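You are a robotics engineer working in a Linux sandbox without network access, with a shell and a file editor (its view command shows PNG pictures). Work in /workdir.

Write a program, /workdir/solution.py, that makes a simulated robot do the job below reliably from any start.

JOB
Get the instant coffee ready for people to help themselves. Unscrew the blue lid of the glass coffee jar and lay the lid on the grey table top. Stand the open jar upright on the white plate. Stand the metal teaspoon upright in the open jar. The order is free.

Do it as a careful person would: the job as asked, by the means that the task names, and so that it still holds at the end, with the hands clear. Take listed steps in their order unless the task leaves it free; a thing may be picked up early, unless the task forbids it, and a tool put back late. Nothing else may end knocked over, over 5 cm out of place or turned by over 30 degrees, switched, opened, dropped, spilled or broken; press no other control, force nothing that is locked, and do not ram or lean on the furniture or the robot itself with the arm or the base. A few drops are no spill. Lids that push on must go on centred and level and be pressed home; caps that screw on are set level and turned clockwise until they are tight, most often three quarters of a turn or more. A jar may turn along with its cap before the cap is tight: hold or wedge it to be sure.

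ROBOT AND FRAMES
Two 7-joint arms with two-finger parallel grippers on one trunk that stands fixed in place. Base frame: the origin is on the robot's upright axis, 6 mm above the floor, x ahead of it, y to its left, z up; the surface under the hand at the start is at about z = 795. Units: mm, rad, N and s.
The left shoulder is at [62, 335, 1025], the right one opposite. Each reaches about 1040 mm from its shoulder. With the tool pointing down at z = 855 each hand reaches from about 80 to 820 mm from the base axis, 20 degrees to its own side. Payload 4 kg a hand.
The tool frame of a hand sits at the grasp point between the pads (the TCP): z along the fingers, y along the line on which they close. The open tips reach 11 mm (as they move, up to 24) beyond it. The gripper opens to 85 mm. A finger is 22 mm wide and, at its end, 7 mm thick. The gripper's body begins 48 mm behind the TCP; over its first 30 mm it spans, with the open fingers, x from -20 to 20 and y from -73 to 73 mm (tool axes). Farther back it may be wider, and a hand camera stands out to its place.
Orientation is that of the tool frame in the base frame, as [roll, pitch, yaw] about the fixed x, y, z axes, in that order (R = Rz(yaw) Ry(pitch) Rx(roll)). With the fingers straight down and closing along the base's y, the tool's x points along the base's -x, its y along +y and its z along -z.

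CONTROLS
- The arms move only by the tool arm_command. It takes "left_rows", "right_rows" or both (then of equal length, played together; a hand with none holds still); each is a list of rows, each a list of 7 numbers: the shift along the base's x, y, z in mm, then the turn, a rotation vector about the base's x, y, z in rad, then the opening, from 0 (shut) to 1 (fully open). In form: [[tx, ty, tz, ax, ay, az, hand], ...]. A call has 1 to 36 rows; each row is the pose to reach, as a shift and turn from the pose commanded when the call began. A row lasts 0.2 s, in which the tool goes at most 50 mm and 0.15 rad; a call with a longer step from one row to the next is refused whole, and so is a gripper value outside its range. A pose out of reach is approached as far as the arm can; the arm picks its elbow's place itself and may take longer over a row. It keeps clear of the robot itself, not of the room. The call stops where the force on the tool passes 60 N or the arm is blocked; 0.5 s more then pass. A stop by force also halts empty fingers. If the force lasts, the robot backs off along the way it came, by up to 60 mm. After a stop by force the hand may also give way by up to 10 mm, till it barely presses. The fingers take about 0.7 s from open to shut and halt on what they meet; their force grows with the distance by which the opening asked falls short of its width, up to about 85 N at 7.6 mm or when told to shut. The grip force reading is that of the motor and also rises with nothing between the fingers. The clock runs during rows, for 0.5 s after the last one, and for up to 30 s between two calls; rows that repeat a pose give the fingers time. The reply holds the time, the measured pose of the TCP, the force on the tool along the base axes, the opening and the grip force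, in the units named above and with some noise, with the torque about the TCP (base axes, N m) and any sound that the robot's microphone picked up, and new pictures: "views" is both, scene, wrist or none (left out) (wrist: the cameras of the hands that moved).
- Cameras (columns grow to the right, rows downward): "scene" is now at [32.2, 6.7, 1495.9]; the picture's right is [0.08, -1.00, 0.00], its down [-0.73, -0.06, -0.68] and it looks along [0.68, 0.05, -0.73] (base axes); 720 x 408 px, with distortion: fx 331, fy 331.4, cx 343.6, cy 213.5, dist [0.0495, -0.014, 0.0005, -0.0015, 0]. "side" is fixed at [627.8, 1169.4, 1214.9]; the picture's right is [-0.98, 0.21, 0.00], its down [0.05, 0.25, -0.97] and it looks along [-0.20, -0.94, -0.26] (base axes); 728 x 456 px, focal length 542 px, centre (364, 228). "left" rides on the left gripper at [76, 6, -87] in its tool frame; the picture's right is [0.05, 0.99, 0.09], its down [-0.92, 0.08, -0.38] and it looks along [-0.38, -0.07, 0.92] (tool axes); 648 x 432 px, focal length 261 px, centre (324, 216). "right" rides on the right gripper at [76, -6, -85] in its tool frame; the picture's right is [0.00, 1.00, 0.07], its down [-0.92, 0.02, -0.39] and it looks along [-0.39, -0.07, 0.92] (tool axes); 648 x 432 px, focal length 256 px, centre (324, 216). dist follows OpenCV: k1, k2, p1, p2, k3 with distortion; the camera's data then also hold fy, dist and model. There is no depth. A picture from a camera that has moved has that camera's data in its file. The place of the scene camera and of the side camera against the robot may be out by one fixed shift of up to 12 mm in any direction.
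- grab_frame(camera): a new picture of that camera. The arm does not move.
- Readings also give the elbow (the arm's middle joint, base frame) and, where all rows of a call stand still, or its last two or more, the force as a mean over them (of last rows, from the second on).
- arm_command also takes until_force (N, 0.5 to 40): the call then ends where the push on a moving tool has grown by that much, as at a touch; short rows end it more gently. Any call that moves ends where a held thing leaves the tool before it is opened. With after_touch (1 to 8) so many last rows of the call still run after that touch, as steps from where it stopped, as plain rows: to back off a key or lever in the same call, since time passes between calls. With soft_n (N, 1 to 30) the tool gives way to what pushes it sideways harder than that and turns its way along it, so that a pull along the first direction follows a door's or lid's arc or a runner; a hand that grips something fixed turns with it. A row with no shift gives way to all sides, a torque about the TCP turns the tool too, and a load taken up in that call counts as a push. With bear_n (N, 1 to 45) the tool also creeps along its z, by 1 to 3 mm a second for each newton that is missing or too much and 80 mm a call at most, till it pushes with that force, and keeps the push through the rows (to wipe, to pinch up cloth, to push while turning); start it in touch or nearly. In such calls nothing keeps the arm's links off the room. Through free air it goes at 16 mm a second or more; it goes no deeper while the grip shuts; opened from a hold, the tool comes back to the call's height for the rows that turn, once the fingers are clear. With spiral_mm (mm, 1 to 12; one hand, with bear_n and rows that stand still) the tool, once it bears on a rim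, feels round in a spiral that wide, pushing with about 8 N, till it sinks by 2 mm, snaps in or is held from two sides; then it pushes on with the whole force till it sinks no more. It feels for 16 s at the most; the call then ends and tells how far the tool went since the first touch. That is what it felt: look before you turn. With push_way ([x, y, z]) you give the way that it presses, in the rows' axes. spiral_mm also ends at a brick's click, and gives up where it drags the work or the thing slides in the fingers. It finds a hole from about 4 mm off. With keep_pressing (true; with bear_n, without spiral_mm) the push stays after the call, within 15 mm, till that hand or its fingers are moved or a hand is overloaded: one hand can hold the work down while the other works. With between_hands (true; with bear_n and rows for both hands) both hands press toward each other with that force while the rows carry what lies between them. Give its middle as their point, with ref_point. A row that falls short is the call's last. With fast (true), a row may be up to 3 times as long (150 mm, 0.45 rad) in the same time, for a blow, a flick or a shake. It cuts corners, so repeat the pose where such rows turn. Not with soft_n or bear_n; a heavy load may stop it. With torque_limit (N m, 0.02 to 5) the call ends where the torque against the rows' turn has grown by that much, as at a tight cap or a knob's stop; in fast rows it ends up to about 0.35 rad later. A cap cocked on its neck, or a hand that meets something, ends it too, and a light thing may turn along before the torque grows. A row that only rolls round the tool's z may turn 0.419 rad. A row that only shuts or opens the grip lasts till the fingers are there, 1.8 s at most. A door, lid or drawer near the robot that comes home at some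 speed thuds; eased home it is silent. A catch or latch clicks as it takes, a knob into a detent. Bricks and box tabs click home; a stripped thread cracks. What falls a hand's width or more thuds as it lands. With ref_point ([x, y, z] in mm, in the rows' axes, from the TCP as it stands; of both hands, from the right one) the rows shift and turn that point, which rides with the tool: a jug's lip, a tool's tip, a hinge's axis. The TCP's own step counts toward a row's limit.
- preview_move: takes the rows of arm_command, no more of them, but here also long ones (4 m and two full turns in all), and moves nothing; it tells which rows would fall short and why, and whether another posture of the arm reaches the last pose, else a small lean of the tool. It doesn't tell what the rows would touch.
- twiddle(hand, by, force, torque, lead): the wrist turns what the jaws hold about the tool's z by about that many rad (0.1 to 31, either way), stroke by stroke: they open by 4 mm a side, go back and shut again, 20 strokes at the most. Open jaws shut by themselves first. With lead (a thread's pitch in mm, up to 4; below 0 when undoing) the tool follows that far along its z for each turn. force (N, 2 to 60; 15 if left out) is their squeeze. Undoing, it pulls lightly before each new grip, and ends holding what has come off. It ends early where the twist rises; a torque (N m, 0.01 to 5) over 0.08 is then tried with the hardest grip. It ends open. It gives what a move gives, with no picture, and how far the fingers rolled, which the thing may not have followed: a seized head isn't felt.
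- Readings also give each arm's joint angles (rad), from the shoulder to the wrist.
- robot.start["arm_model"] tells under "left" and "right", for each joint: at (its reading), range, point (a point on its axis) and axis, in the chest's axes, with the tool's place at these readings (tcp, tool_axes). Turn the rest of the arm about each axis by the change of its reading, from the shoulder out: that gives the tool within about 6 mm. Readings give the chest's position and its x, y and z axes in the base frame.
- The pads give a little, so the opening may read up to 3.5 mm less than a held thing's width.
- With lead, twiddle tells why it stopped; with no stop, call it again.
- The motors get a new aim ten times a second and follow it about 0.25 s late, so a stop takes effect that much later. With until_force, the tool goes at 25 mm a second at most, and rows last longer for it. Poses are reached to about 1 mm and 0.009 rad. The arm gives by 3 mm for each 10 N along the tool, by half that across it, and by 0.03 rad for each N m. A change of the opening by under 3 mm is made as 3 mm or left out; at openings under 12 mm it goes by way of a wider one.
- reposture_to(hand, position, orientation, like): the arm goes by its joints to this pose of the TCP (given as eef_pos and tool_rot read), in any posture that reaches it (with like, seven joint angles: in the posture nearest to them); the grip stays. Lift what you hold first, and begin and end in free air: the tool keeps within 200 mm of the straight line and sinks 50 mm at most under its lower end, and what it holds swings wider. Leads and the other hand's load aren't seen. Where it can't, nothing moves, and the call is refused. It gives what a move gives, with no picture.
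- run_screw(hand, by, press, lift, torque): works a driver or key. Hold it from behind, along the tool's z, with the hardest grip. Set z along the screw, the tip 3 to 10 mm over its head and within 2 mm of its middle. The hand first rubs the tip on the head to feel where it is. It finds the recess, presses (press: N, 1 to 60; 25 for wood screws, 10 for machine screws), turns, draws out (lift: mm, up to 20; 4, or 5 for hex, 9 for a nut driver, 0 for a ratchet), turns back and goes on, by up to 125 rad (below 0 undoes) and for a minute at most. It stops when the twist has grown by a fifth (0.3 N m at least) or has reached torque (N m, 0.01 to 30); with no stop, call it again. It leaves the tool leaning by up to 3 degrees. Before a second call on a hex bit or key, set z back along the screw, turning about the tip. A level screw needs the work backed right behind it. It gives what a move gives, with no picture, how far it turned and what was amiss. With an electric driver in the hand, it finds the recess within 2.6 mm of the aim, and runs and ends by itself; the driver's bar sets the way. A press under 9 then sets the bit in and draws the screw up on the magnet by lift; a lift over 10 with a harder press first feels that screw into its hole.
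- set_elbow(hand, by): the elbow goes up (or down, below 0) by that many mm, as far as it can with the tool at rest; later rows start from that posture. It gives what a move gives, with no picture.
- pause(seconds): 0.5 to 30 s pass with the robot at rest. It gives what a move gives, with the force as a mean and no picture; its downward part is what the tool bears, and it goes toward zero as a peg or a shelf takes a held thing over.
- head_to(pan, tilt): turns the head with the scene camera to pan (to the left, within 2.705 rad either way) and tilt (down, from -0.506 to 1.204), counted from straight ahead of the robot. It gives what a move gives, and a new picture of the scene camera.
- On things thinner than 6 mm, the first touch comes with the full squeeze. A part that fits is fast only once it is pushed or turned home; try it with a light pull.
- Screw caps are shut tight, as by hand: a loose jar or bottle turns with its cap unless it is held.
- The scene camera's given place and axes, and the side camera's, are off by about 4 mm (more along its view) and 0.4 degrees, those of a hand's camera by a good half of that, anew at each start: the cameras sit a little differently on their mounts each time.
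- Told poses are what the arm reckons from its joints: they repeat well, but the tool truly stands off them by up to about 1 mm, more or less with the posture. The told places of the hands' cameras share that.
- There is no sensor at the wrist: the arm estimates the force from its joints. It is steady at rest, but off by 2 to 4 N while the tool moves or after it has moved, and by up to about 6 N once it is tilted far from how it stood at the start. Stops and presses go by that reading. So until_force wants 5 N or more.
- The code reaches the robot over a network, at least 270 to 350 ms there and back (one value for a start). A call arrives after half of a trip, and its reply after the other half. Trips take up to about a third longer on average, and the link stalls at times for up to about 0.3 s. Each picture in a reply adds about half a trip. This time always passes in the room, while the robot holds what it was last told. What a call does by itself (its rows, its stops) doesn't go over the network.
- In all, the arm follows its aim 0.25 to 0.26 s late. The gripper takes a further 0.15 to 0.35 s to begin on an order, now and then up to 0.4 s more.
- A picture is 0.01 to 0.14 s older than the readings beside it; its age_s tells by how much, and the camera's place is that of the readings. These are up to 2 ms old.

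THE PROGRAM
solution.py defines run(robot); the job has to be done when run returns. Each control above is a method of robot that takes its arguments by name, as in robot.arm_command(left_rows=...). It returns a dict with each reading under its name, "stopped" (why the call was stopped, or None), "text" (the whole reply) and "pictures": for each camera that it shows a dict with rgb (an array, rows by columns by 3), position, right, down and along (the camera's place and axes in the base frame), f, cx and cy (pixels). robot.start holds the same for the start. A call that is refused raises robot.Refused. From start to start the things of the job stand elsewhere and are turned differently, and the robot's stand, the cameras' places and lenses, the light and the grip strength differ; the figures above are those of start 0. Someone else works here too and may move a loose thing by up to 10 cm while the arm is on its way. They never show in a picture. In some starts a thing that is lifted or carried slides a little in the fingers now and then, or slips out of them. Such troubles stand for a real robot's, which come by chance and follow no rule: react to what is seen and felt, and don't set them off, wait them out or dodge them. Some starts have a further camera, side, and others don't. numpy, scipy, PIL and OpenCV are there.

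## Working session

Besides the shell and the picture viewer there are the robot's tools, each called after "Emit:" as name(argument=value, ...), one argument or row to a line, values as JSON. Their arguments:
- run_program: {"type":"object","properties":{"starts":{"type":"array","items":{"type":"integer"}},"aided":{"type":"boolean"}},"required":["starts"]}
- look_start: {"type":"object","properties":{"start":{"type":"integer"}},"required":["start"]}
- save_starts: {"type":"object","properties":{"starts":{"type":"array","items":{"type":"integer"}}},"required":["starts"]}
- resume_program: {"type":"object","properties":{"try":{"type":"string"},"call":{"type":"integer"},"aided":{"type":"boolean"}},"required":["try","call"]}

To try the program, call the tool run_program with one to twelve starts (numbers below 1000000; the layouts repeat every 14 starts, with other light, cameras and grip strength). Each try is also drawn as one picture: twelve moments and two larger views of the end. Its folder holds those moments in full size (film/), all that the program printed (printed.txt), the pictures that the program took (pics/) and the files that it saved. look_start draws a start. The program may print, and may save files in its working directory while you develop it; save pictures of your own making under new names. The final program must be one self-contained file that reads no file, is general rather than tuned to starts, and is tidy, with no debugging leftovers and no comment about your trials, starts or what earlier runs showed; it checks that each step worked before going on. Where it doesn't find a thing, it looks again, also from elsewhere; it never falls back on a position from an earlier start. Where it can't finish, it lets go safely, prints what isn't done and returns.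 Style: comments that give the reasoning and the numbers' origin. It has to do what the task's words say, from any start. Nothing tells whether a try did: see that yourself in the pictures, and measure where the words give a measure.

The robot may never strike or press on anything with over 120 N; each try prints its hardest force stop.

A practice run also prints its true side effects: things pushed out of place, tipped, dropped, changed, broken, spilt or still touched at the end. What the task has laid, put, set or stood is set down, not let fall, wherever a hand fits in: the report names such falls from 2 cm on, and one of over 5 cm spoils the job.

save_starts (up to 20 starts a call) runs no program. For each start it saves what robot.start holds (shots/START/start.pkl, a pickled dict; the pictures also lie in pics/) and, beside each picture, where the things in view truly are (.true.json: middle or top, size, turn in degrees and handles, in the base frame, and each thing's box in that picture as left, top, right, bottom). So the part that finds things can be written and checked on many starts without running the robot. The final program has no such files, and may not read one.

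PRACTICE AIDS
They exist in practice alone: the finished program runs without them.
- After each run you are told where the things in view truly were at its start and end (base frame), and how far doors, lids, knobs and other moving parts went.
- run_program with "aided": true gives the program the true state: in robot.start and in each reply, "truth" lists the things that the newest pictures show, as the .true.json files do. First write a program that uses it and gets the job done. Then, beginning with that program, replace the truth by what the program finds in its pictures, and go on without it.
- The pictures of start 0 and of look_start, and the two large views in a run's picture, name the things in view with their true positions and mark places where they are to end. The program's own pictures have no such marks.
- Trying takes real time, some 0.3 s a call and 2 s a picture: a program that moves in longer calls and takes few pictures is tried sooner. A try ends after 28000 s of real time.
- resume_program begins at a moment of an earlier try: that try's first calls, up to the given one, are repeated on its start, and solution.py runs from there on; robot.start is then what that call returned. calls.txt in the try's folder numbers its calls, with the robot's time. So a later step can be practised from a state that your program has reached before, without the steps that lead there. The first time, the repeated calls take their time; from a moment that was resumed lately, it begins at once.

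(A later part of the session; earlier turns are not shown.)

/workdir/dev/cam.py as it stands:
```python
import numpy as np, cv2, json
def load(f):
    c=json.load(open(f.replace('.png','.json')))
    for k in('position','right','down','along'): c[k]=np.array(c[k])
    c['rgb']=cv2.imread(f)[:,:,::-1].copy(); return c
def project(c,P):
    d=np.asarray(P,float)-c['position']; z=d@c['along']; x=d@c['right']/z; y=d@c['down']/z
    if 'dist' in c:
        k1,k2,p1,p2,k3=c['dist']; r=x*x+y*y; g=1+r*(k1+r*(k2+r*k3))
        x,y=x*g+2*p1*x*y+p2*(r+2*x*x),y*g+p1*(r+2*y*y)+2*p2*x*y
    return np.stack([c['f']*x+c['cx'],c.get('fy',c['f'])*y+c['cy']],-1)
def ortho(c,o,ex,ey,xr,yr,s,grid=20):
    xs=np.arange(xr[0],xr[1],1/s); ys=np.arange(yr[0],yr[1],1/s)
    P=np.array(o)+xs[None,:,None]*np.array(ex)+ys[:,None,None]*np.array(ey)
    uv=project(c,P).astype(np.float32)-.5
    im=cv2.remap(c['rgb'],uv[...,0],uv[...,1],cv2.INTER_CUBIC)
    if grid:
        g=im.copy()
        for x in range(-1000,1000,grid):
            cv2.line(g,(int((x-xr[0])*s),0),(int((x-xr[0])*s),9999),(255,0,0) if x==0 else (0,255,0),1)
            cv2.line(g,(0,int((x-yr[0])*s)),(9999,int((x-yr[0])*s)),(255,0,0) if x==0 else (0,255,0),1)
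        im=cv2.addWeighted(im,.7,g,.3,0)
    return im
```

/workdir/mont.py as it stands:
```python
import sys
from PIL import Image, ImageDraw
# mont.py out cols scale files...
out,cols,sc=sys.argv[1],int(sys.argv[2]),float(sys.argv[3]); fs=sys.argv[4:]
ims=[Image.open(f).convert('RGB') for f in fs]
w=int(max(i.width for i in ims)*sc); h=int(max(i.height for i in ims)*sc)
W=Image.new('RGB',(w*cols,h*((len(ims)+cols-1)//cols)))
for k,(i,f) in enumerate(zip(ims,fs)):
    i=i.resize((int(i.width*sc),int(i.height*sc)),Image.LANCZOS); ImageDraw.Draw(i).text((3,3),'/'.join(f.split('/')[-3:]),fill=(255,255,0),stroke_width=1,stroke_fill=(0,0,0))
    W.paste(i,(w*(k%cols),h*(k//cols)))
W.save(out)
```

View /workdir/pics/a.png

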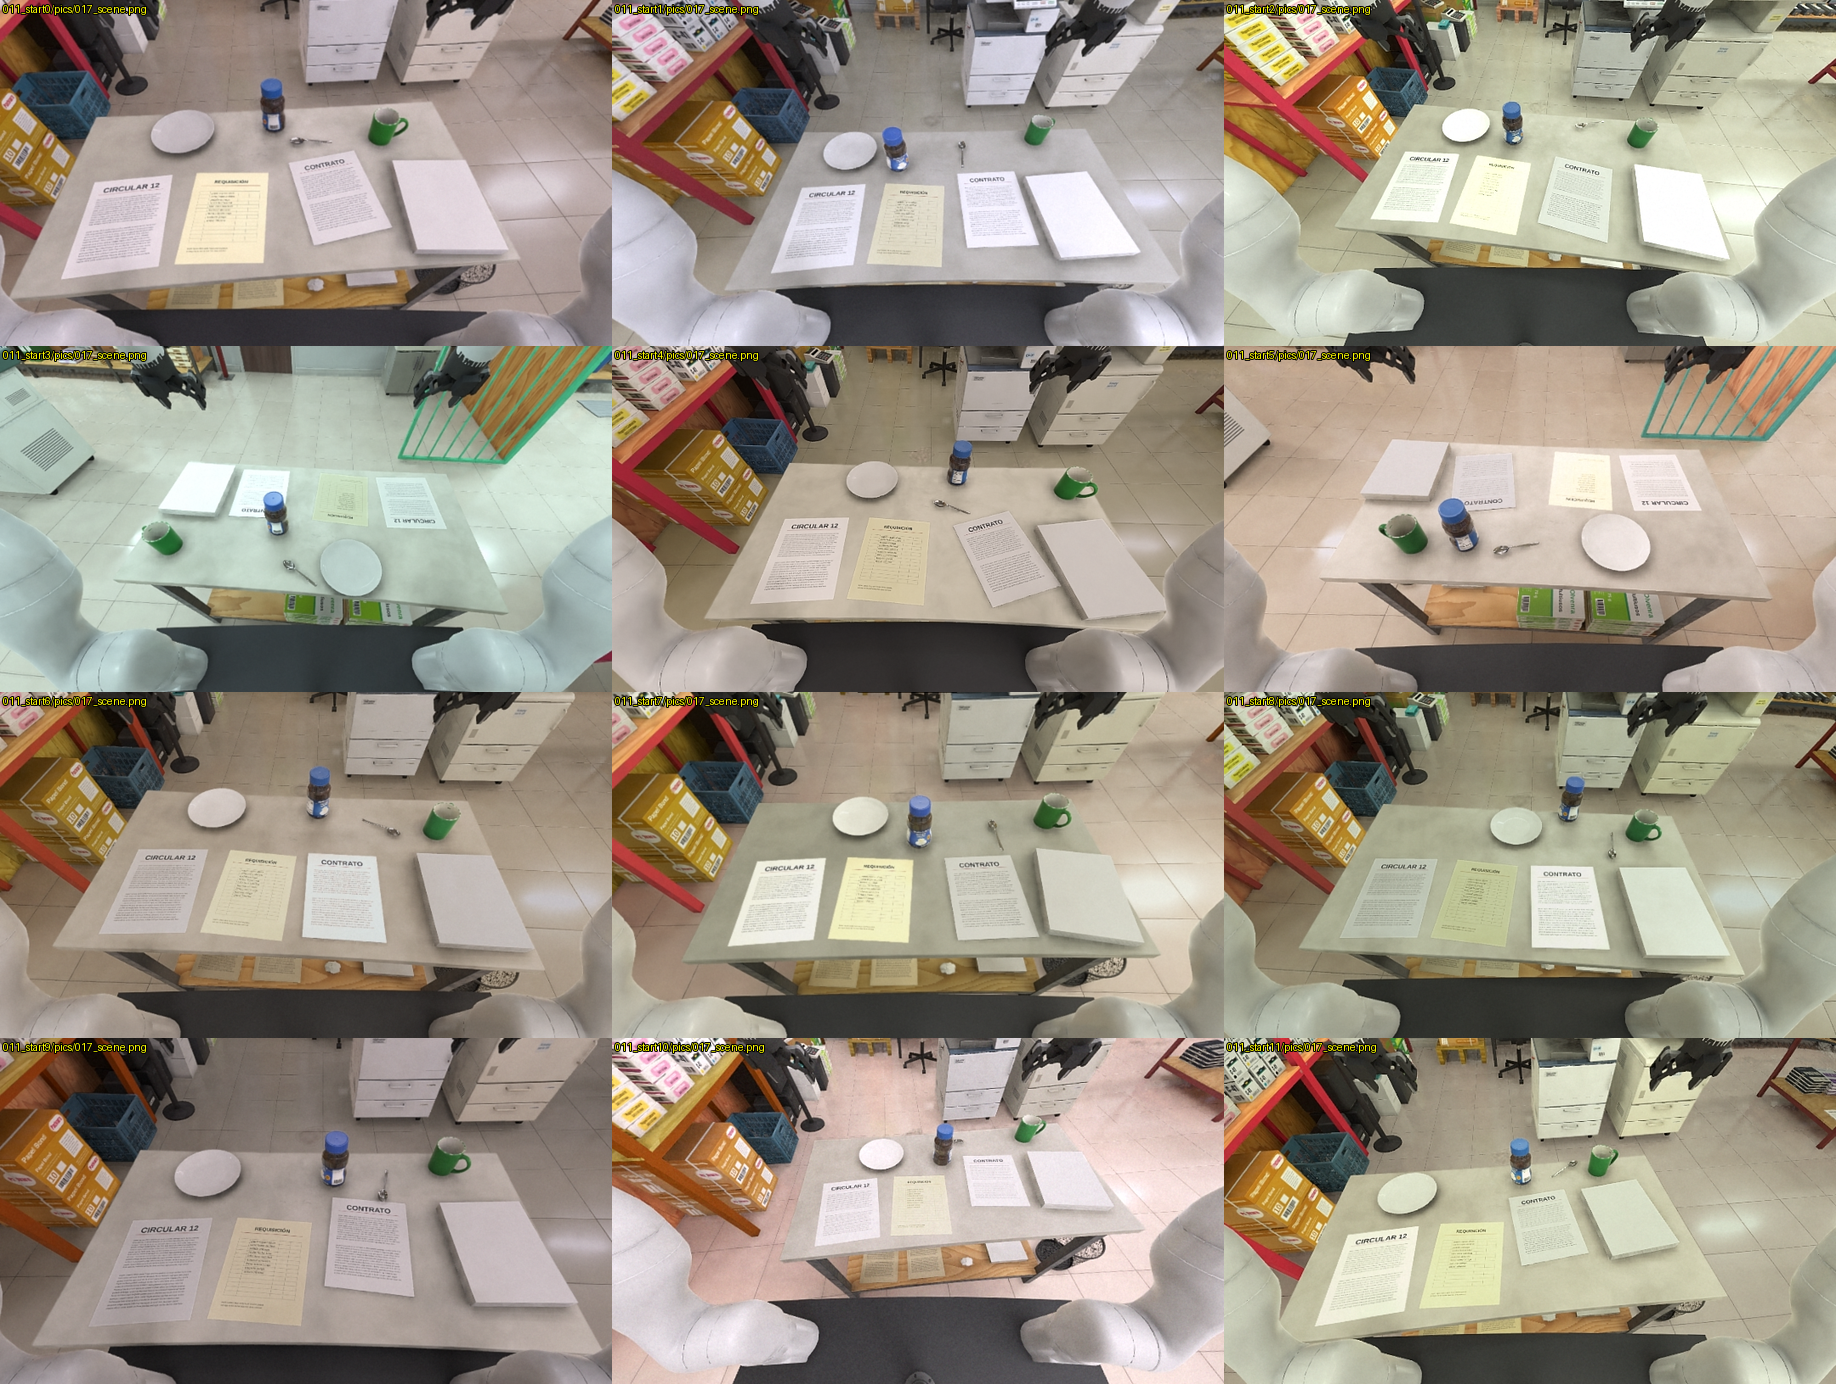

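View /workdir/pics/b.png

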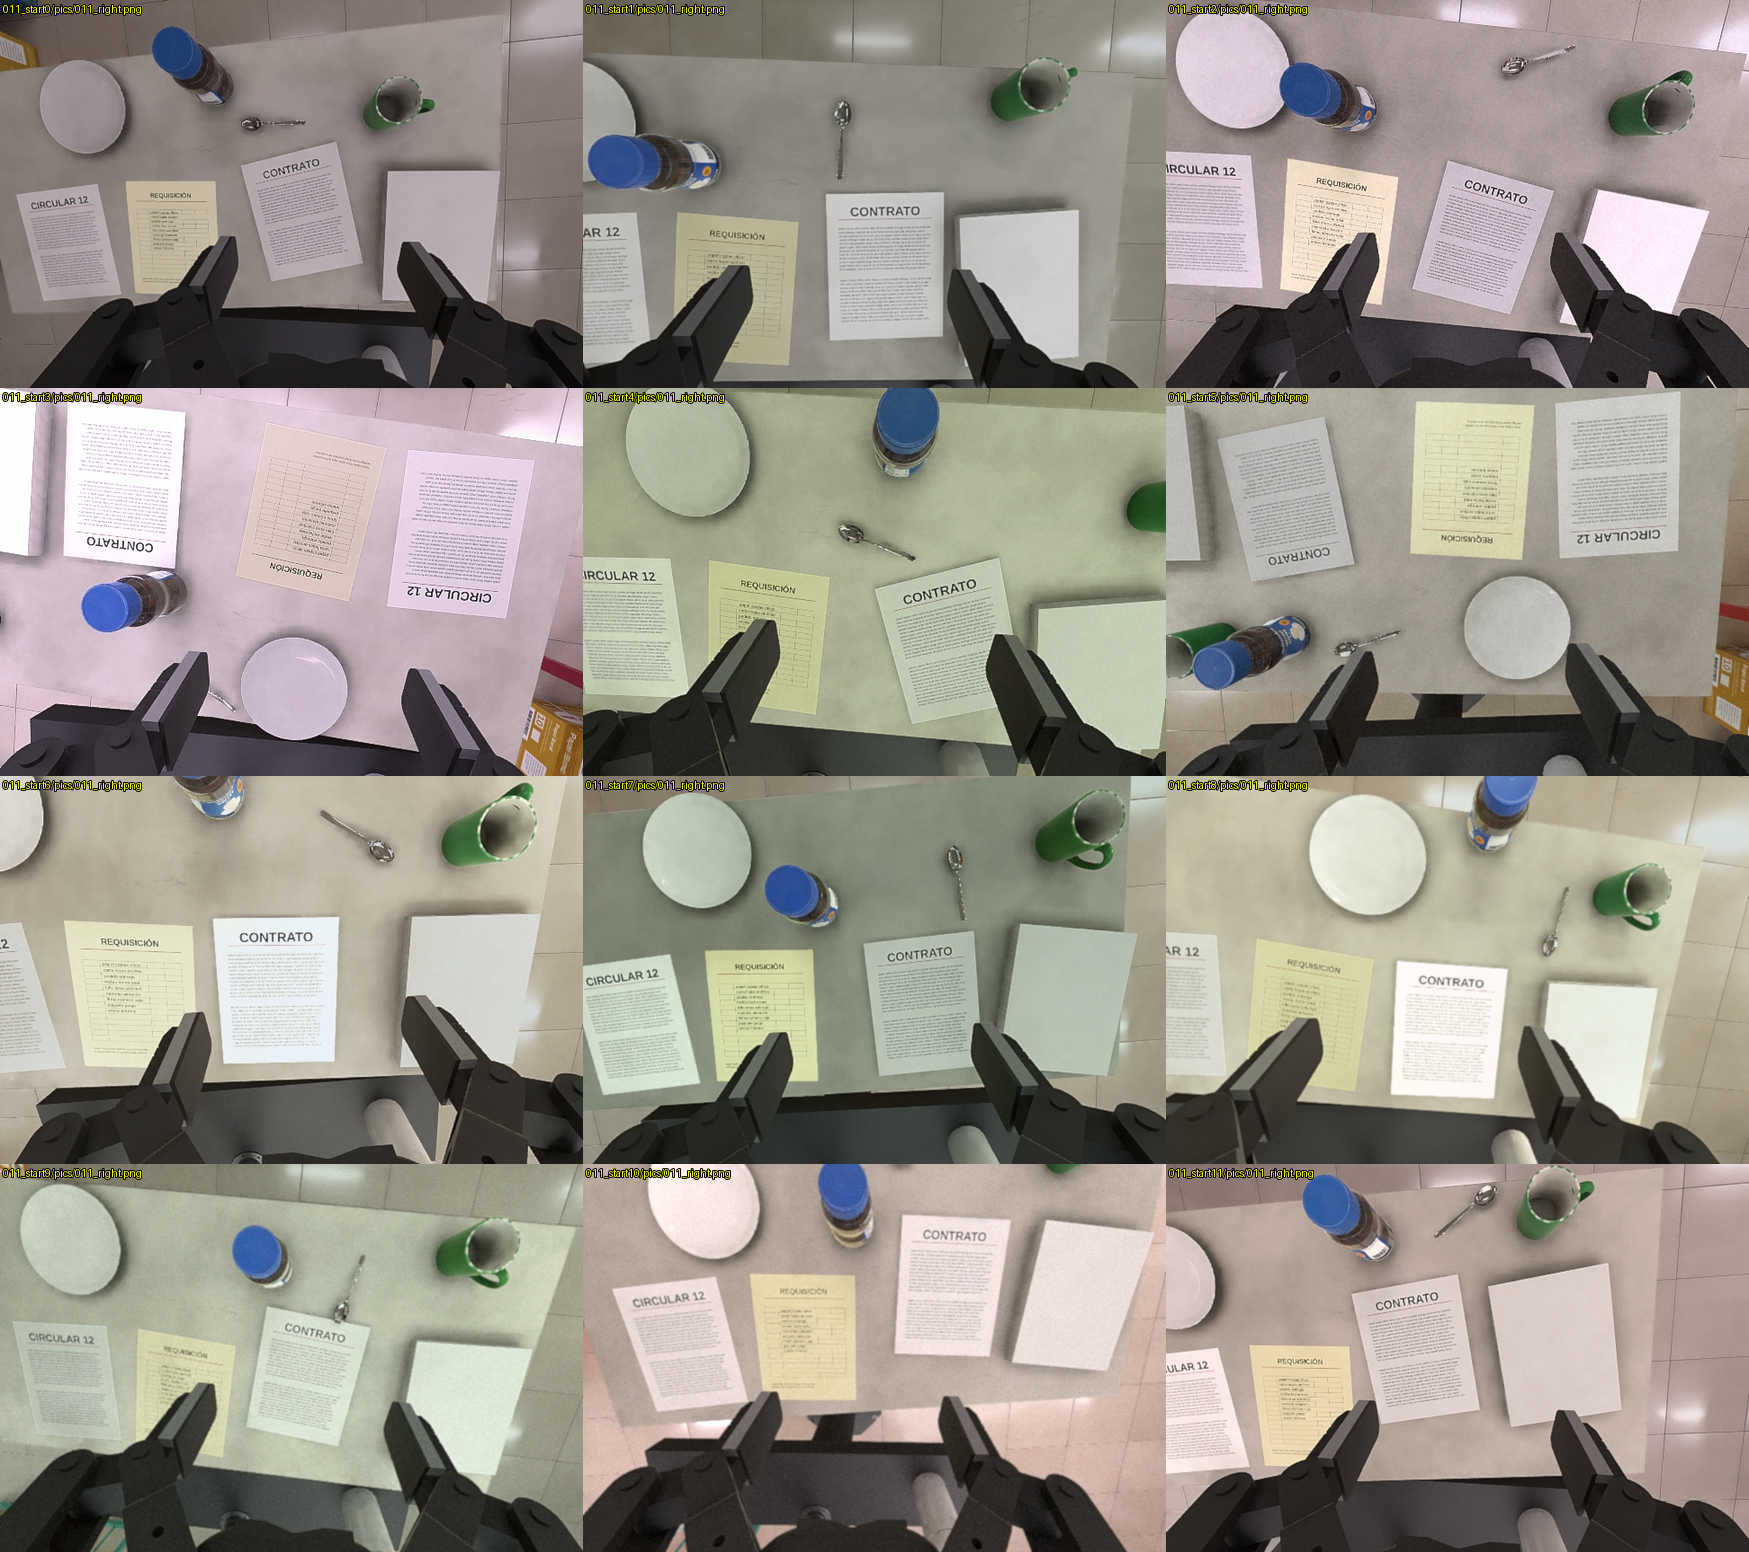

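```bash
cd /workdir && df -h . | tail -1 && free -g | head -2 && cat runs/011_start0/calls.txt | cut -c1-150 && python - <<'E'
import pickle,glob,json,numpy as np
from scipy.spatial.transform import Rotation as Rot
for s in range(20):
    d=pickle.load(open(f'shots/{s}/start.pkl','rb'))
    o=[]
    for c in('left','right','scene'):
        p=d['pictures'][c]
        t=''
        if c!='scene':
            R=Rot.from_euler('xyz',d[c+'_tool_rot']).as_matrix(); t=str(np.round(R.T@(np.array(p['position'])-d[c+'_eef_pos'])))+str(np.round(R.T@np.array(p['along']),2))
        o.append(f"{p['rgb'].shape[1]}x{p['rgb'].shape[0]} f{p['f']:.0f} {p.get('model','')} {p.get('dist','')} {t}")
    if s<14: print(s,' | '.join(o))
print([k for k in p],[k for k in d])
print('table frame')
for s in range(12):
    th={}
    for f in sorted(glob.glob(f'runs/011_start{s}/shot*.pkl')):
        for t in pickle.load(open(f,'rb'))['truth']: th[t['name']]=t
    T=th['sorting table top']; a=np.radians(T['yaw']+90); c=np.array(T['top'][:2]); M=np.array([[np.cos(a),np.sin(a)],[-np.sin(a),np.cos(a)]])
    print(s,' '.join(f"{n[:5]}{np.round(M@(np.array(th[n]['centre'][:2])-c)).astype(int)}" for n in('coffee jar','side plate','teaspoon','mug','blank paper block','original contract','requisition form','circular') if n in th), th['teaspoon'].get('tilt'), th['lid']['centre'][2]-T['top'][2])
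print(th['teaspoon'],th['lid'])
E
```

```text
/dev/vda        252G  1.8G   80G   3% /
               total        used        free      shared  buff/cache   available
Mem:               3           0           3           0           0           3
1 8.3 s reposture_to
2 16.3 s reposture_to
3 16.5 s grab_frame
4 17.0 s grab_frame
5 19.3 s arm_command
6 22.0 s arm_command
7 22.4 s grab_frame
8 22.8 s grab_frame
9 25.7 s arm_command
10 28.5 s arm_command
11 28.8 s grab_frame
12 29.2 s grab_frame
13 30.8 s head_to
0 648x432 f261   [ 76.   6. -87.][-0.38 -0.07  0.92] | 648x432 f256   [ 75.  -5. -85.][-0.39 -0.07  0.92] | 720x408 f331 radial [ 0.0495 -0.014   0.0005 -0.0015  0.    ] 
1 648x432 f269   [ 82.  -2. -81.][-0.47  0.01  0.88] | 648x432 f306   [ 80.   3. -85.][-0.35  0.04  0.93] | 720x408 f261 radial [ 0.1    -0.0163 -0.0003  0.0007  0.    ] 
2 648x432 f294   [ 84.  -4. -85.][-0.37  0.04  0.93] | 648x432 f285   [ 78.  -0. -85.][-0.44  0.    0.9 ] | 720x408 f252 radial [ 0.0433 -0.0068  0.0011  0.0002  0.    ] 
3 648x432 f258   [ 79.  -1. -84.][-0.37  0.    0.93] | 648x432 f300   [ 81.  -5. -84.][-0.37 -0.03  0.93] | 720x408 f251 radial [ 0.0784 -0.0189  0.0005 -0.0002  0.    ] 
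4 648x432 f260   [ 84.   1. -85.][-0.5   0.03  0.87] | 648x432 f317   [ 78.  -0. -81.][-0.48 -0.03  0.88] | 720x408 f266 radial [ 0.0932 -0.0212  0.0008  0.0004  0.    ] 
5 648x432 f315   [ 74.  -2. -83.][-0.41 -0.01  0.91] | 648x432 f287   [ 75.   2. -85.][-0.37 -0.06  0.93] | 720x408 f303 radial [ 0.1    -0.028   0.0024 -0.0001  0.    ] 
6 648x432 f310   [ 75.  -4. -87.][-0.36  0.03  0.93] | 648x432 f314   [ 81.  -3. -85.][-0.5   0.01  0.87] | 720x408 f311 radial [ 0.0846 -0.036   0.0002  0.0008  0.    ] 
7 648x432 f274   [ 77.   2. -81.][-0.47  0.02  0.88] | 648x432 f280   [ 75.  -0. -85.][-0.39 -0.02  0.92] | 720x408 f310 radial [0.0464 0.006  0.0002 0.0004 0.    ] 
8 648x432 f315   [ 74.  -3. -84.][-0.44  0.03  0.9 ] | 648x432 f290   [ 75.   6. -83.][-0.41  0.06  0.91] | 720x408 f278 radial [ 0.0507 -0.0232 -0.0008 -0.001   0.    ] 
9 648x432 f264   [ 79.   5. -85.][-0.43 -0.06  0.9 ] | 648x432 f272   [ 78.  -2. -84.][-0.49 -0.03  0.87] | 720x408 f332 radial [ 0.0842 -0.0158  0.0011 -0.0005  0.    ] 
10 648x432 f317   [ 79.   4. -86.][-0.47 -0.03  0.88] | 648x432 f254   [ 81.   3. -84.][-0.49  0.03  0.87] | 720x408 f249 radial [ 0.1    -0.0039 -0.0012  0.001   0.    ] 
11 648x432 f278   [ 75.   2. -85.][-0.45  0.02  0.89] | 648x432 f278   [ 79.   1. -87.][-0.43 -0.04  0.9 ] | 720x408 f277 radial [ 0.1    -0.0462  0.0013 -0.0014  0.    ] 
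12 648x432 f276   [ 81.  -3. -81.][-0.44 -0.06  0.89] | 648x432 f296   [ 76.   4. -82.][-0.39  0.07  0.92] | 720x408 f272 radial [ 0.0755 -0.0284 -0.0004 -0.002   0.    ] 
13 648x432 f272   [ 77.  -1. -83.][-0.47  0.02  0.88] | 648x432 f317   [ 79.  -1. -87.][-0.47  0.04  0.88] | 720x408 f278 radial [ 0.0498 -0.0078 -0.0006  0.0014  0.    ] 
['position', 'right', 'down', 'along', 'f', 'cx', 'cy', 'fy', 'dist', 'model', 'age_s', 'rgb'] ['stopped', 'text', 'time_s', 'left_eef_pos', 'left_tool_rot', 'left_ft_force', 'left_moment', 'left_grip_width', 'left_grasp_force', 'left_joint angles', 'left_elbow', 'right_eef_pos', 'right_tool_rot', 'right_ft_force', 'right_moment', 'right_grip_width', 'right_grasp_force', 'right_joint angles', 'right_elbow', 'chest position', 'chest axes', 'head pan, tilt', 'pictures', 'arm_model']
table frame
0 coffe[214 -15] side [196 285] teasp[ 126 -132] mug[ 125 -378] blank[-142 -458] origi[ -79 -180] requi[-119  131] circu[-118  401] 0 153.0
1 coffe[113 186] side [181 377] teasp[160 -66] mug[ 246 -385] blank[-103 -393] origi[ -72 -150] requi[-120  131] circu[-118  401] 0 154.0
2 coffe[132  97] side [176 308] teasp[ 251 -225] mug[ 186 -417] blank[-120 -458] origi[-102 -162] requi[-119  130] circu[-119  401] 0 153.0
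3 coffe[  62 -111] side [204 153] teasp[240 -11] mug[ 164 -492] blank[-110 -467] origi[-120 -215] requi[-120  130] circu[-120  400] 0 154.0
4 coffe[223 -95] side [202 240] teasp[ 75 -69] mug[ 150 -508] blank[-131 -467] origi[ -99 -215] requi[-120  130] circu[-120  400] 0 154.0
5 coffe[ 173 -234] side [156 216] teasp[188 -77] mug[ 185 -402] blank[-118 -493] origi[ -89 -226] requi[-120  130] circu[-121  400] 0 155.0
6 coffe[217 -50] side [203 308] teasp[ 150 -267] mug[ 152 -454] blank[-119 -464] origi[-117 -130] requi[-121  130] circu[-121  400] 0 154.0
7 coffe[95 -8] side [207 199] teasp[ 113 -277] mug[ 161 -470] blank[-125 -463] origi[-120 -202] requi[-120  130] circu[-119  400] 0 154.0
8 coffe[ 274 -174] side [193  31] teasp[ 126 -329] mug[ 172 -439] blank[-123 -443] origi[-121 -147] requi[-121  129] circu[-123  399] 0 154.0
9 coffe[179 -53] side [186 343] teasp[ 151 -210] mug[ 218 -411] blank[ -68 -463] origi[ -47 -143] requi[-120  130] circu[-121  400] 0 154.0
10 coffe[104  11] side [155 279] teasp[225 -44] mug[ 211 -413] blank[ -66 -443] origi[ -29 -184] requi[-120  129] circu[-122  399] 0 153.0
11 coffe[216 -64] side [167 355] teasp[ 250 -241] mug[ 236 -390] blank[ -12 -402] origi[  -9 -130] requi[-120  129] circu[-123  399] 0 154.0
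{'name': 'teaspoon', 'centre': [762.0, -126.0, 803.0], 'size': [140.0, 29.0, 14.0], 'yaw': -53.0, 'tilt': 0, 'foot_top_z': [796.0, 811.0], 'handles': [[750.0, -110.0, 803.0]]} {'name': 'lid', 'centre': [713.0, 47.0, 950.0], 'size': [66.0, 65.0, 26.0], 'yaw': -128.0, 'tilt': 0, 'foot_top_z': [937.0, 963.0]}
```

```bash
cd /workdir && ls runs/002_start0/pics runs/003_start0/pics runs/007_start0/pics runs/010_start0/pics | grep -v json | tr '\n' ' '
```

```text
runs/002_start0/pics: 000_left.png 000_right.png 000_scene.png 000_side.png 002_right.png 004_right.png  runs/003_start0/pics: 000_left.png 000_right.png 000_scene.png 000_side.png 006_left.png 007_side.png 009_left.png 010_side.png 011_scene.png 013_left.png 014_side.png 048_side.png 053_side.png 057_side.png  runs/007_start0/pics: 070_left.png 076_right.png 080_right.png 082_right.png 086_right.png 088_right.png 089_left.png 093_right.png 094_left.png 096_right.png 097_left.png 101_right.png 102_side.png 104_right.png 105_left.png 106_side.png  runs/010_start0/pics: 135_left.png 136_right.png 139_left.png 140_right.png 142_left.png 143_right.png 145_left.png 146_right.png 149_left.png 151_left.png 153_left.png 156_left.png 159_left.png 160_right.png 163_left.png 
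```

```bash
cd /workdir && python mont.py pics/a.png 3 0.95 runs/003_start0/pics/{006_left,009_left,013_left}.png runs/007_start0/pics/{070_left,076_right,086_right}.png runs/010_start0/pics/{135_left,136_right,163_left}.png
```

```text
(no output)
```

View /workdir/pics/a.png

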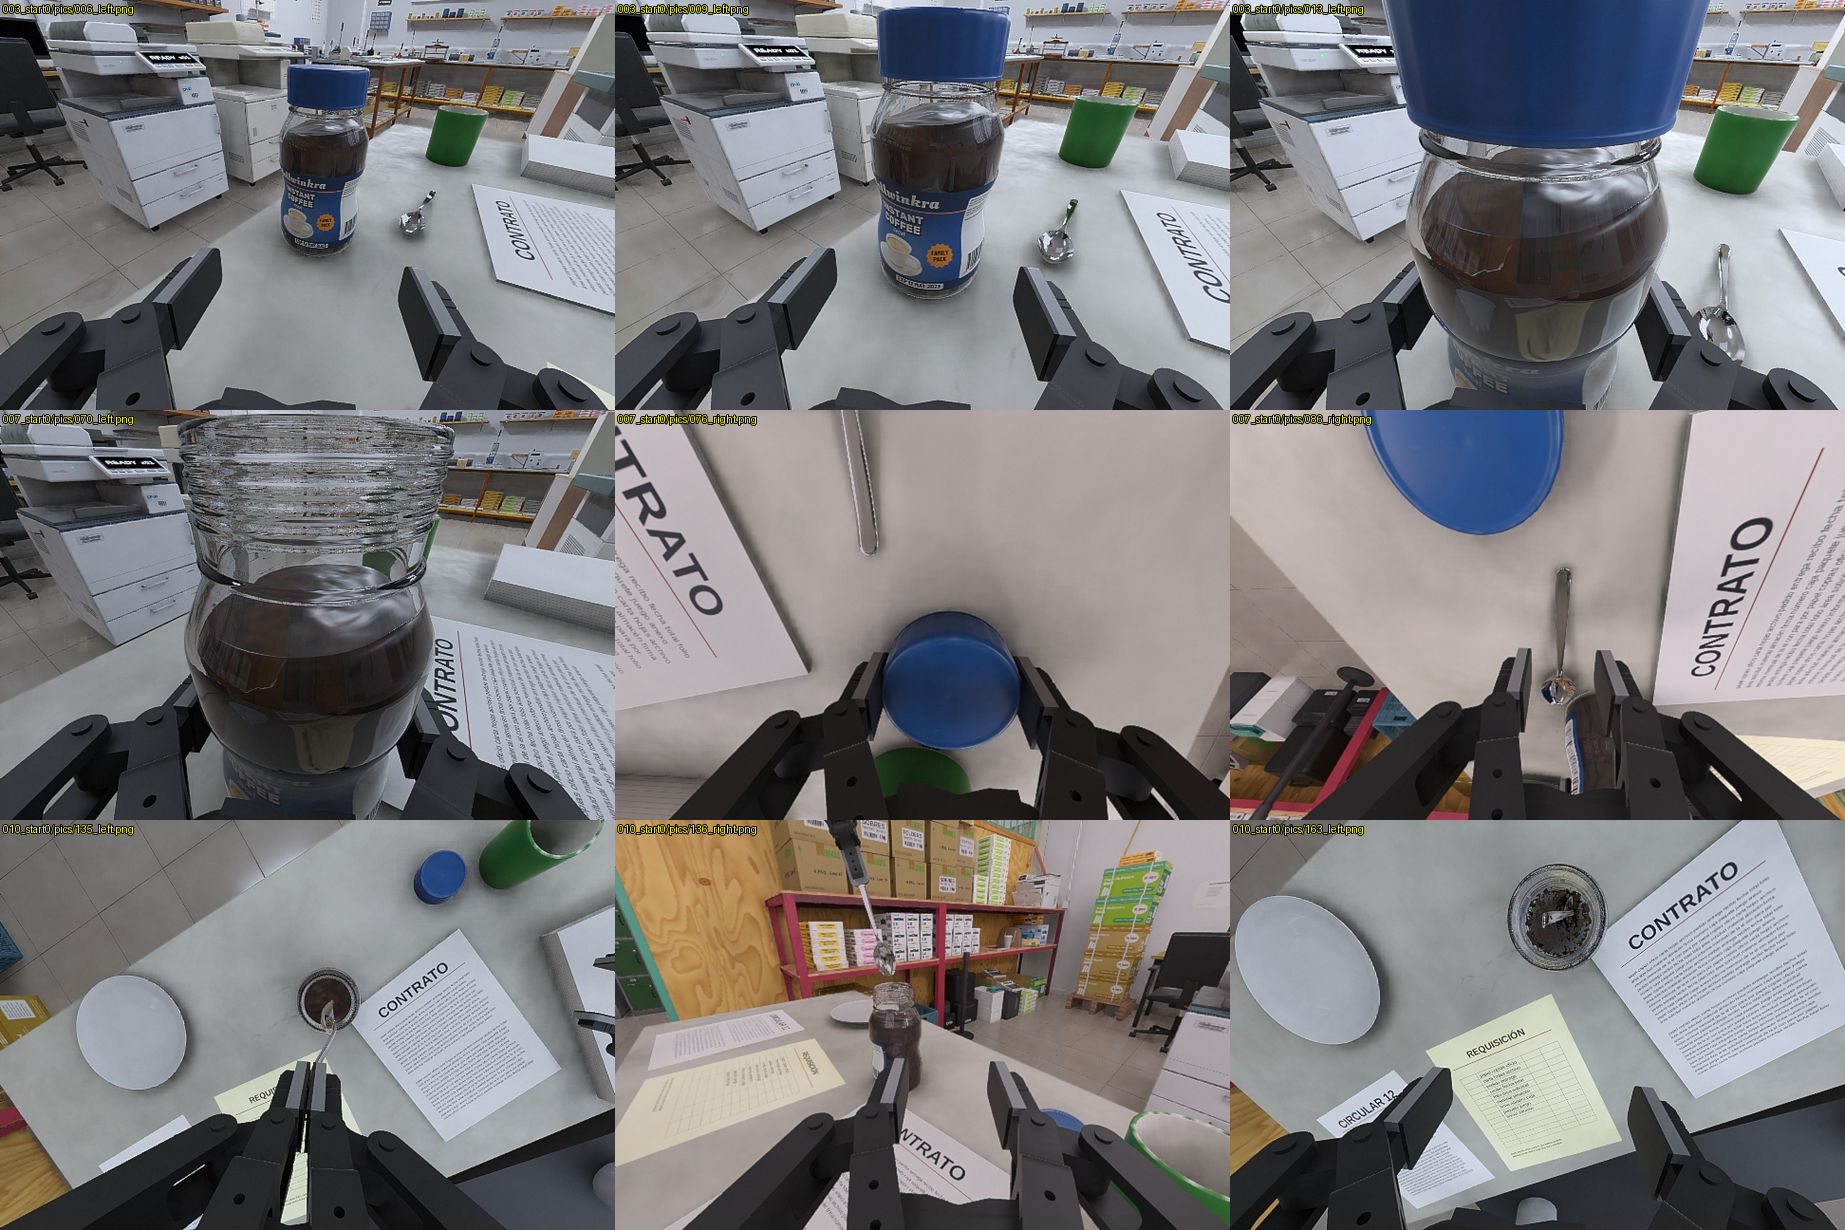

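```bash
mkdir -p /workdir/src && cd /workdir && python - <<'E'
import pickle,numpy as np,cv2,sys
sys.path.insert(0,'dev')
from cam import project
from scipy.spatial.transform import Rotation as Rot
d=pickle.load(open('shots/0/start.pkl','rb'))
print(d['pictures']['left']['along'],d['pictures']['left']['position'],d['arm_model']['left']['range'],d['arm_model']['right']['range'])
# shelf leg foot
c=pickle.load(open('runs/011_start0/shot05_left.pkl','rb'))['pictures']['left']
r=np.array(c['along'])+(142-324)/c['f']*np.array(c['right'])+(205-216)/c['f']*np.array(c['down']); print(np.array(c['position'])+r*(-c['position'][2]/r[2]))
tiles=[]
for s in range(8):
  d=pickle.load(open(f'shots/{s}/start.pkl','rb'))
  for h in('left',):
    c=d['pictures'][h]
    for k in('position','right','down','along'): c[k]=np.array(c[k])
    R=Rot.from_euler('xyz',d[h+'_tool_rot']).as_matrix(); p=np.array(d[h+'_eef_pos'])
    for sg in(-1,1):
        P=np.array([[x,sg*y,z] for x in(-11,11) for y in(42.5,49.5) for z in(-26,11)])
        uv=project(c,P@R.T+p); o=uv.mean(0).astype(int)-[70,70]
        im=cv2.resize((255*(c['rgb'][o[1]:o[1]+140,o[0]:o[0]+140]/255)**.6).astype(np.uint8),None,fx=3,fy=3,interpolation=cv2.INTER_CUBIC)
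        for u in uv: cv2.circle(im,tuple(((u-o)*3).astype(int)),2,(255,0,0),-1)
        tiles.append(im)
cv2.imwrite('pics/a.png',np.vstack([np.hstack(tiles[i:i+4]) for i in range(0,16,4)])[:,:,::-1])
E
```

```text
[ 0.3834 -0.0668 -0.9211] [ 258.5  179.2 1314.6] [[-3.05433, 3.05433], [-2.19911, 2.19911], [-3.05433, 3.05433], [0.03491, 2.53073], [-3.05433, 3.05433], [-2.04204, 2.04204], [-3.05433, 3.05433]] [[-3.05433, 3.05433], [-2.19911, 2.19911], [-3.05433, 3.05433], [0.03491, 2.53073], [-3.05433, 3.05433], [-2.04204, 2.04204], [-3.05433, 3.05433]]
[ 701.76152406 1371.436751      0.        ]Traceback (most recent call last):
  File "<stdin>", line 23, in <module>
    return _nx.concatenate(arrs, 1, dtype=dtype, casting=casting)
           ~~~~~~~~~~~~~~~^^^^^^^^^^^^^^^^^^^^^^^^^^^^^^^^^^^^^^^
ValueError: all the input array dimensions except for the concatenation axis must match exactly, but along dimension 0, the array at index 0 has size 420 and the array at index 1 has size 405
```

View /workdir/pics/a.png

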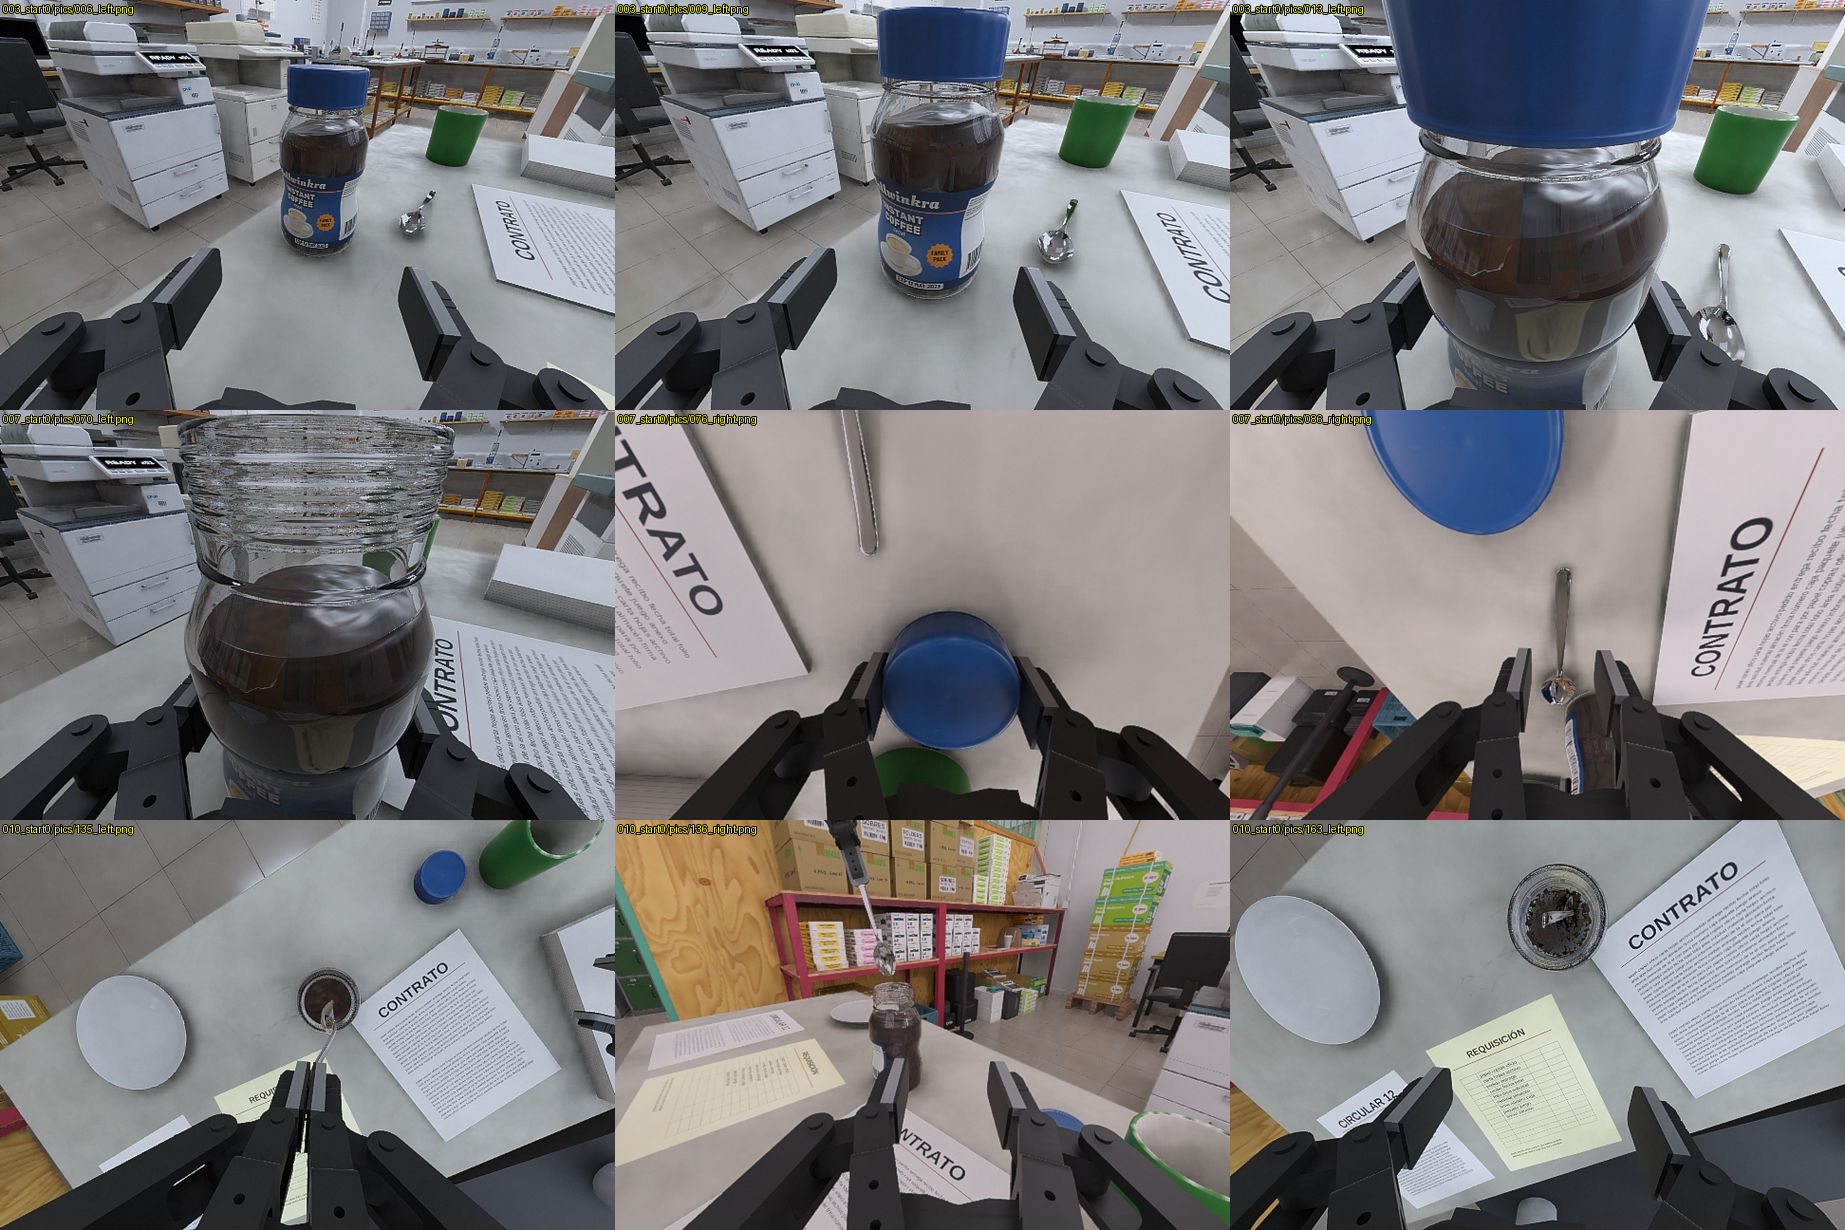

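```bash
cd /workdir && python - <<'E'
import pickle,numpy as np,cv2,sys
sys.path.insert(0,'dev')
from cam import project
from scipy.spatial.transform import Rotation as Rot
tiles=[]
for s in range(6):
  d=pickle.load(open(f'shots/{s}/start.pkl','rb'))
  for h in('left',):
    c=d['pictures'][h]
    for k in('position','right','down','along'): c[k]=np.array(c[k])
    R=Rot.from_euler('xyz',d[h+'_tool_rot']).as_matrix(); p=np.array(d[h+'_eef_pos'])
    for sg in(-1,1):
        P=np.array([[x,sg*y,z] for x in(-11,11) for y in(42.5,49.5) for z in(-26,11)])
        uv=project(c,P@R.T+p); o=uv.mean(0).astype(int)-[70,70]
        big=np.pad(c['rgb'],((0,99),(0,99),(0,0)))
        im=cv2.resize((255*(big[o[1]:o[1]+140,o[0]:o[0]+140]/255)**.6).astype(np.uint8),None,fx=2.5,fy=2.5,interpolation=cv2.INTER_CUBIC)
        for u in uv: cv2.circle(im,tuple(((u-o)*2.5).astype(int)),2,(255,0,0),-1)
        tiles.append(im)
cv2.imwrite('pics/c.png',np.vstack([np.hstack(tiles[i:i+4]) for i in range(0,12,4)])[:,:,::-1])
E
```

```text
(no output)
```

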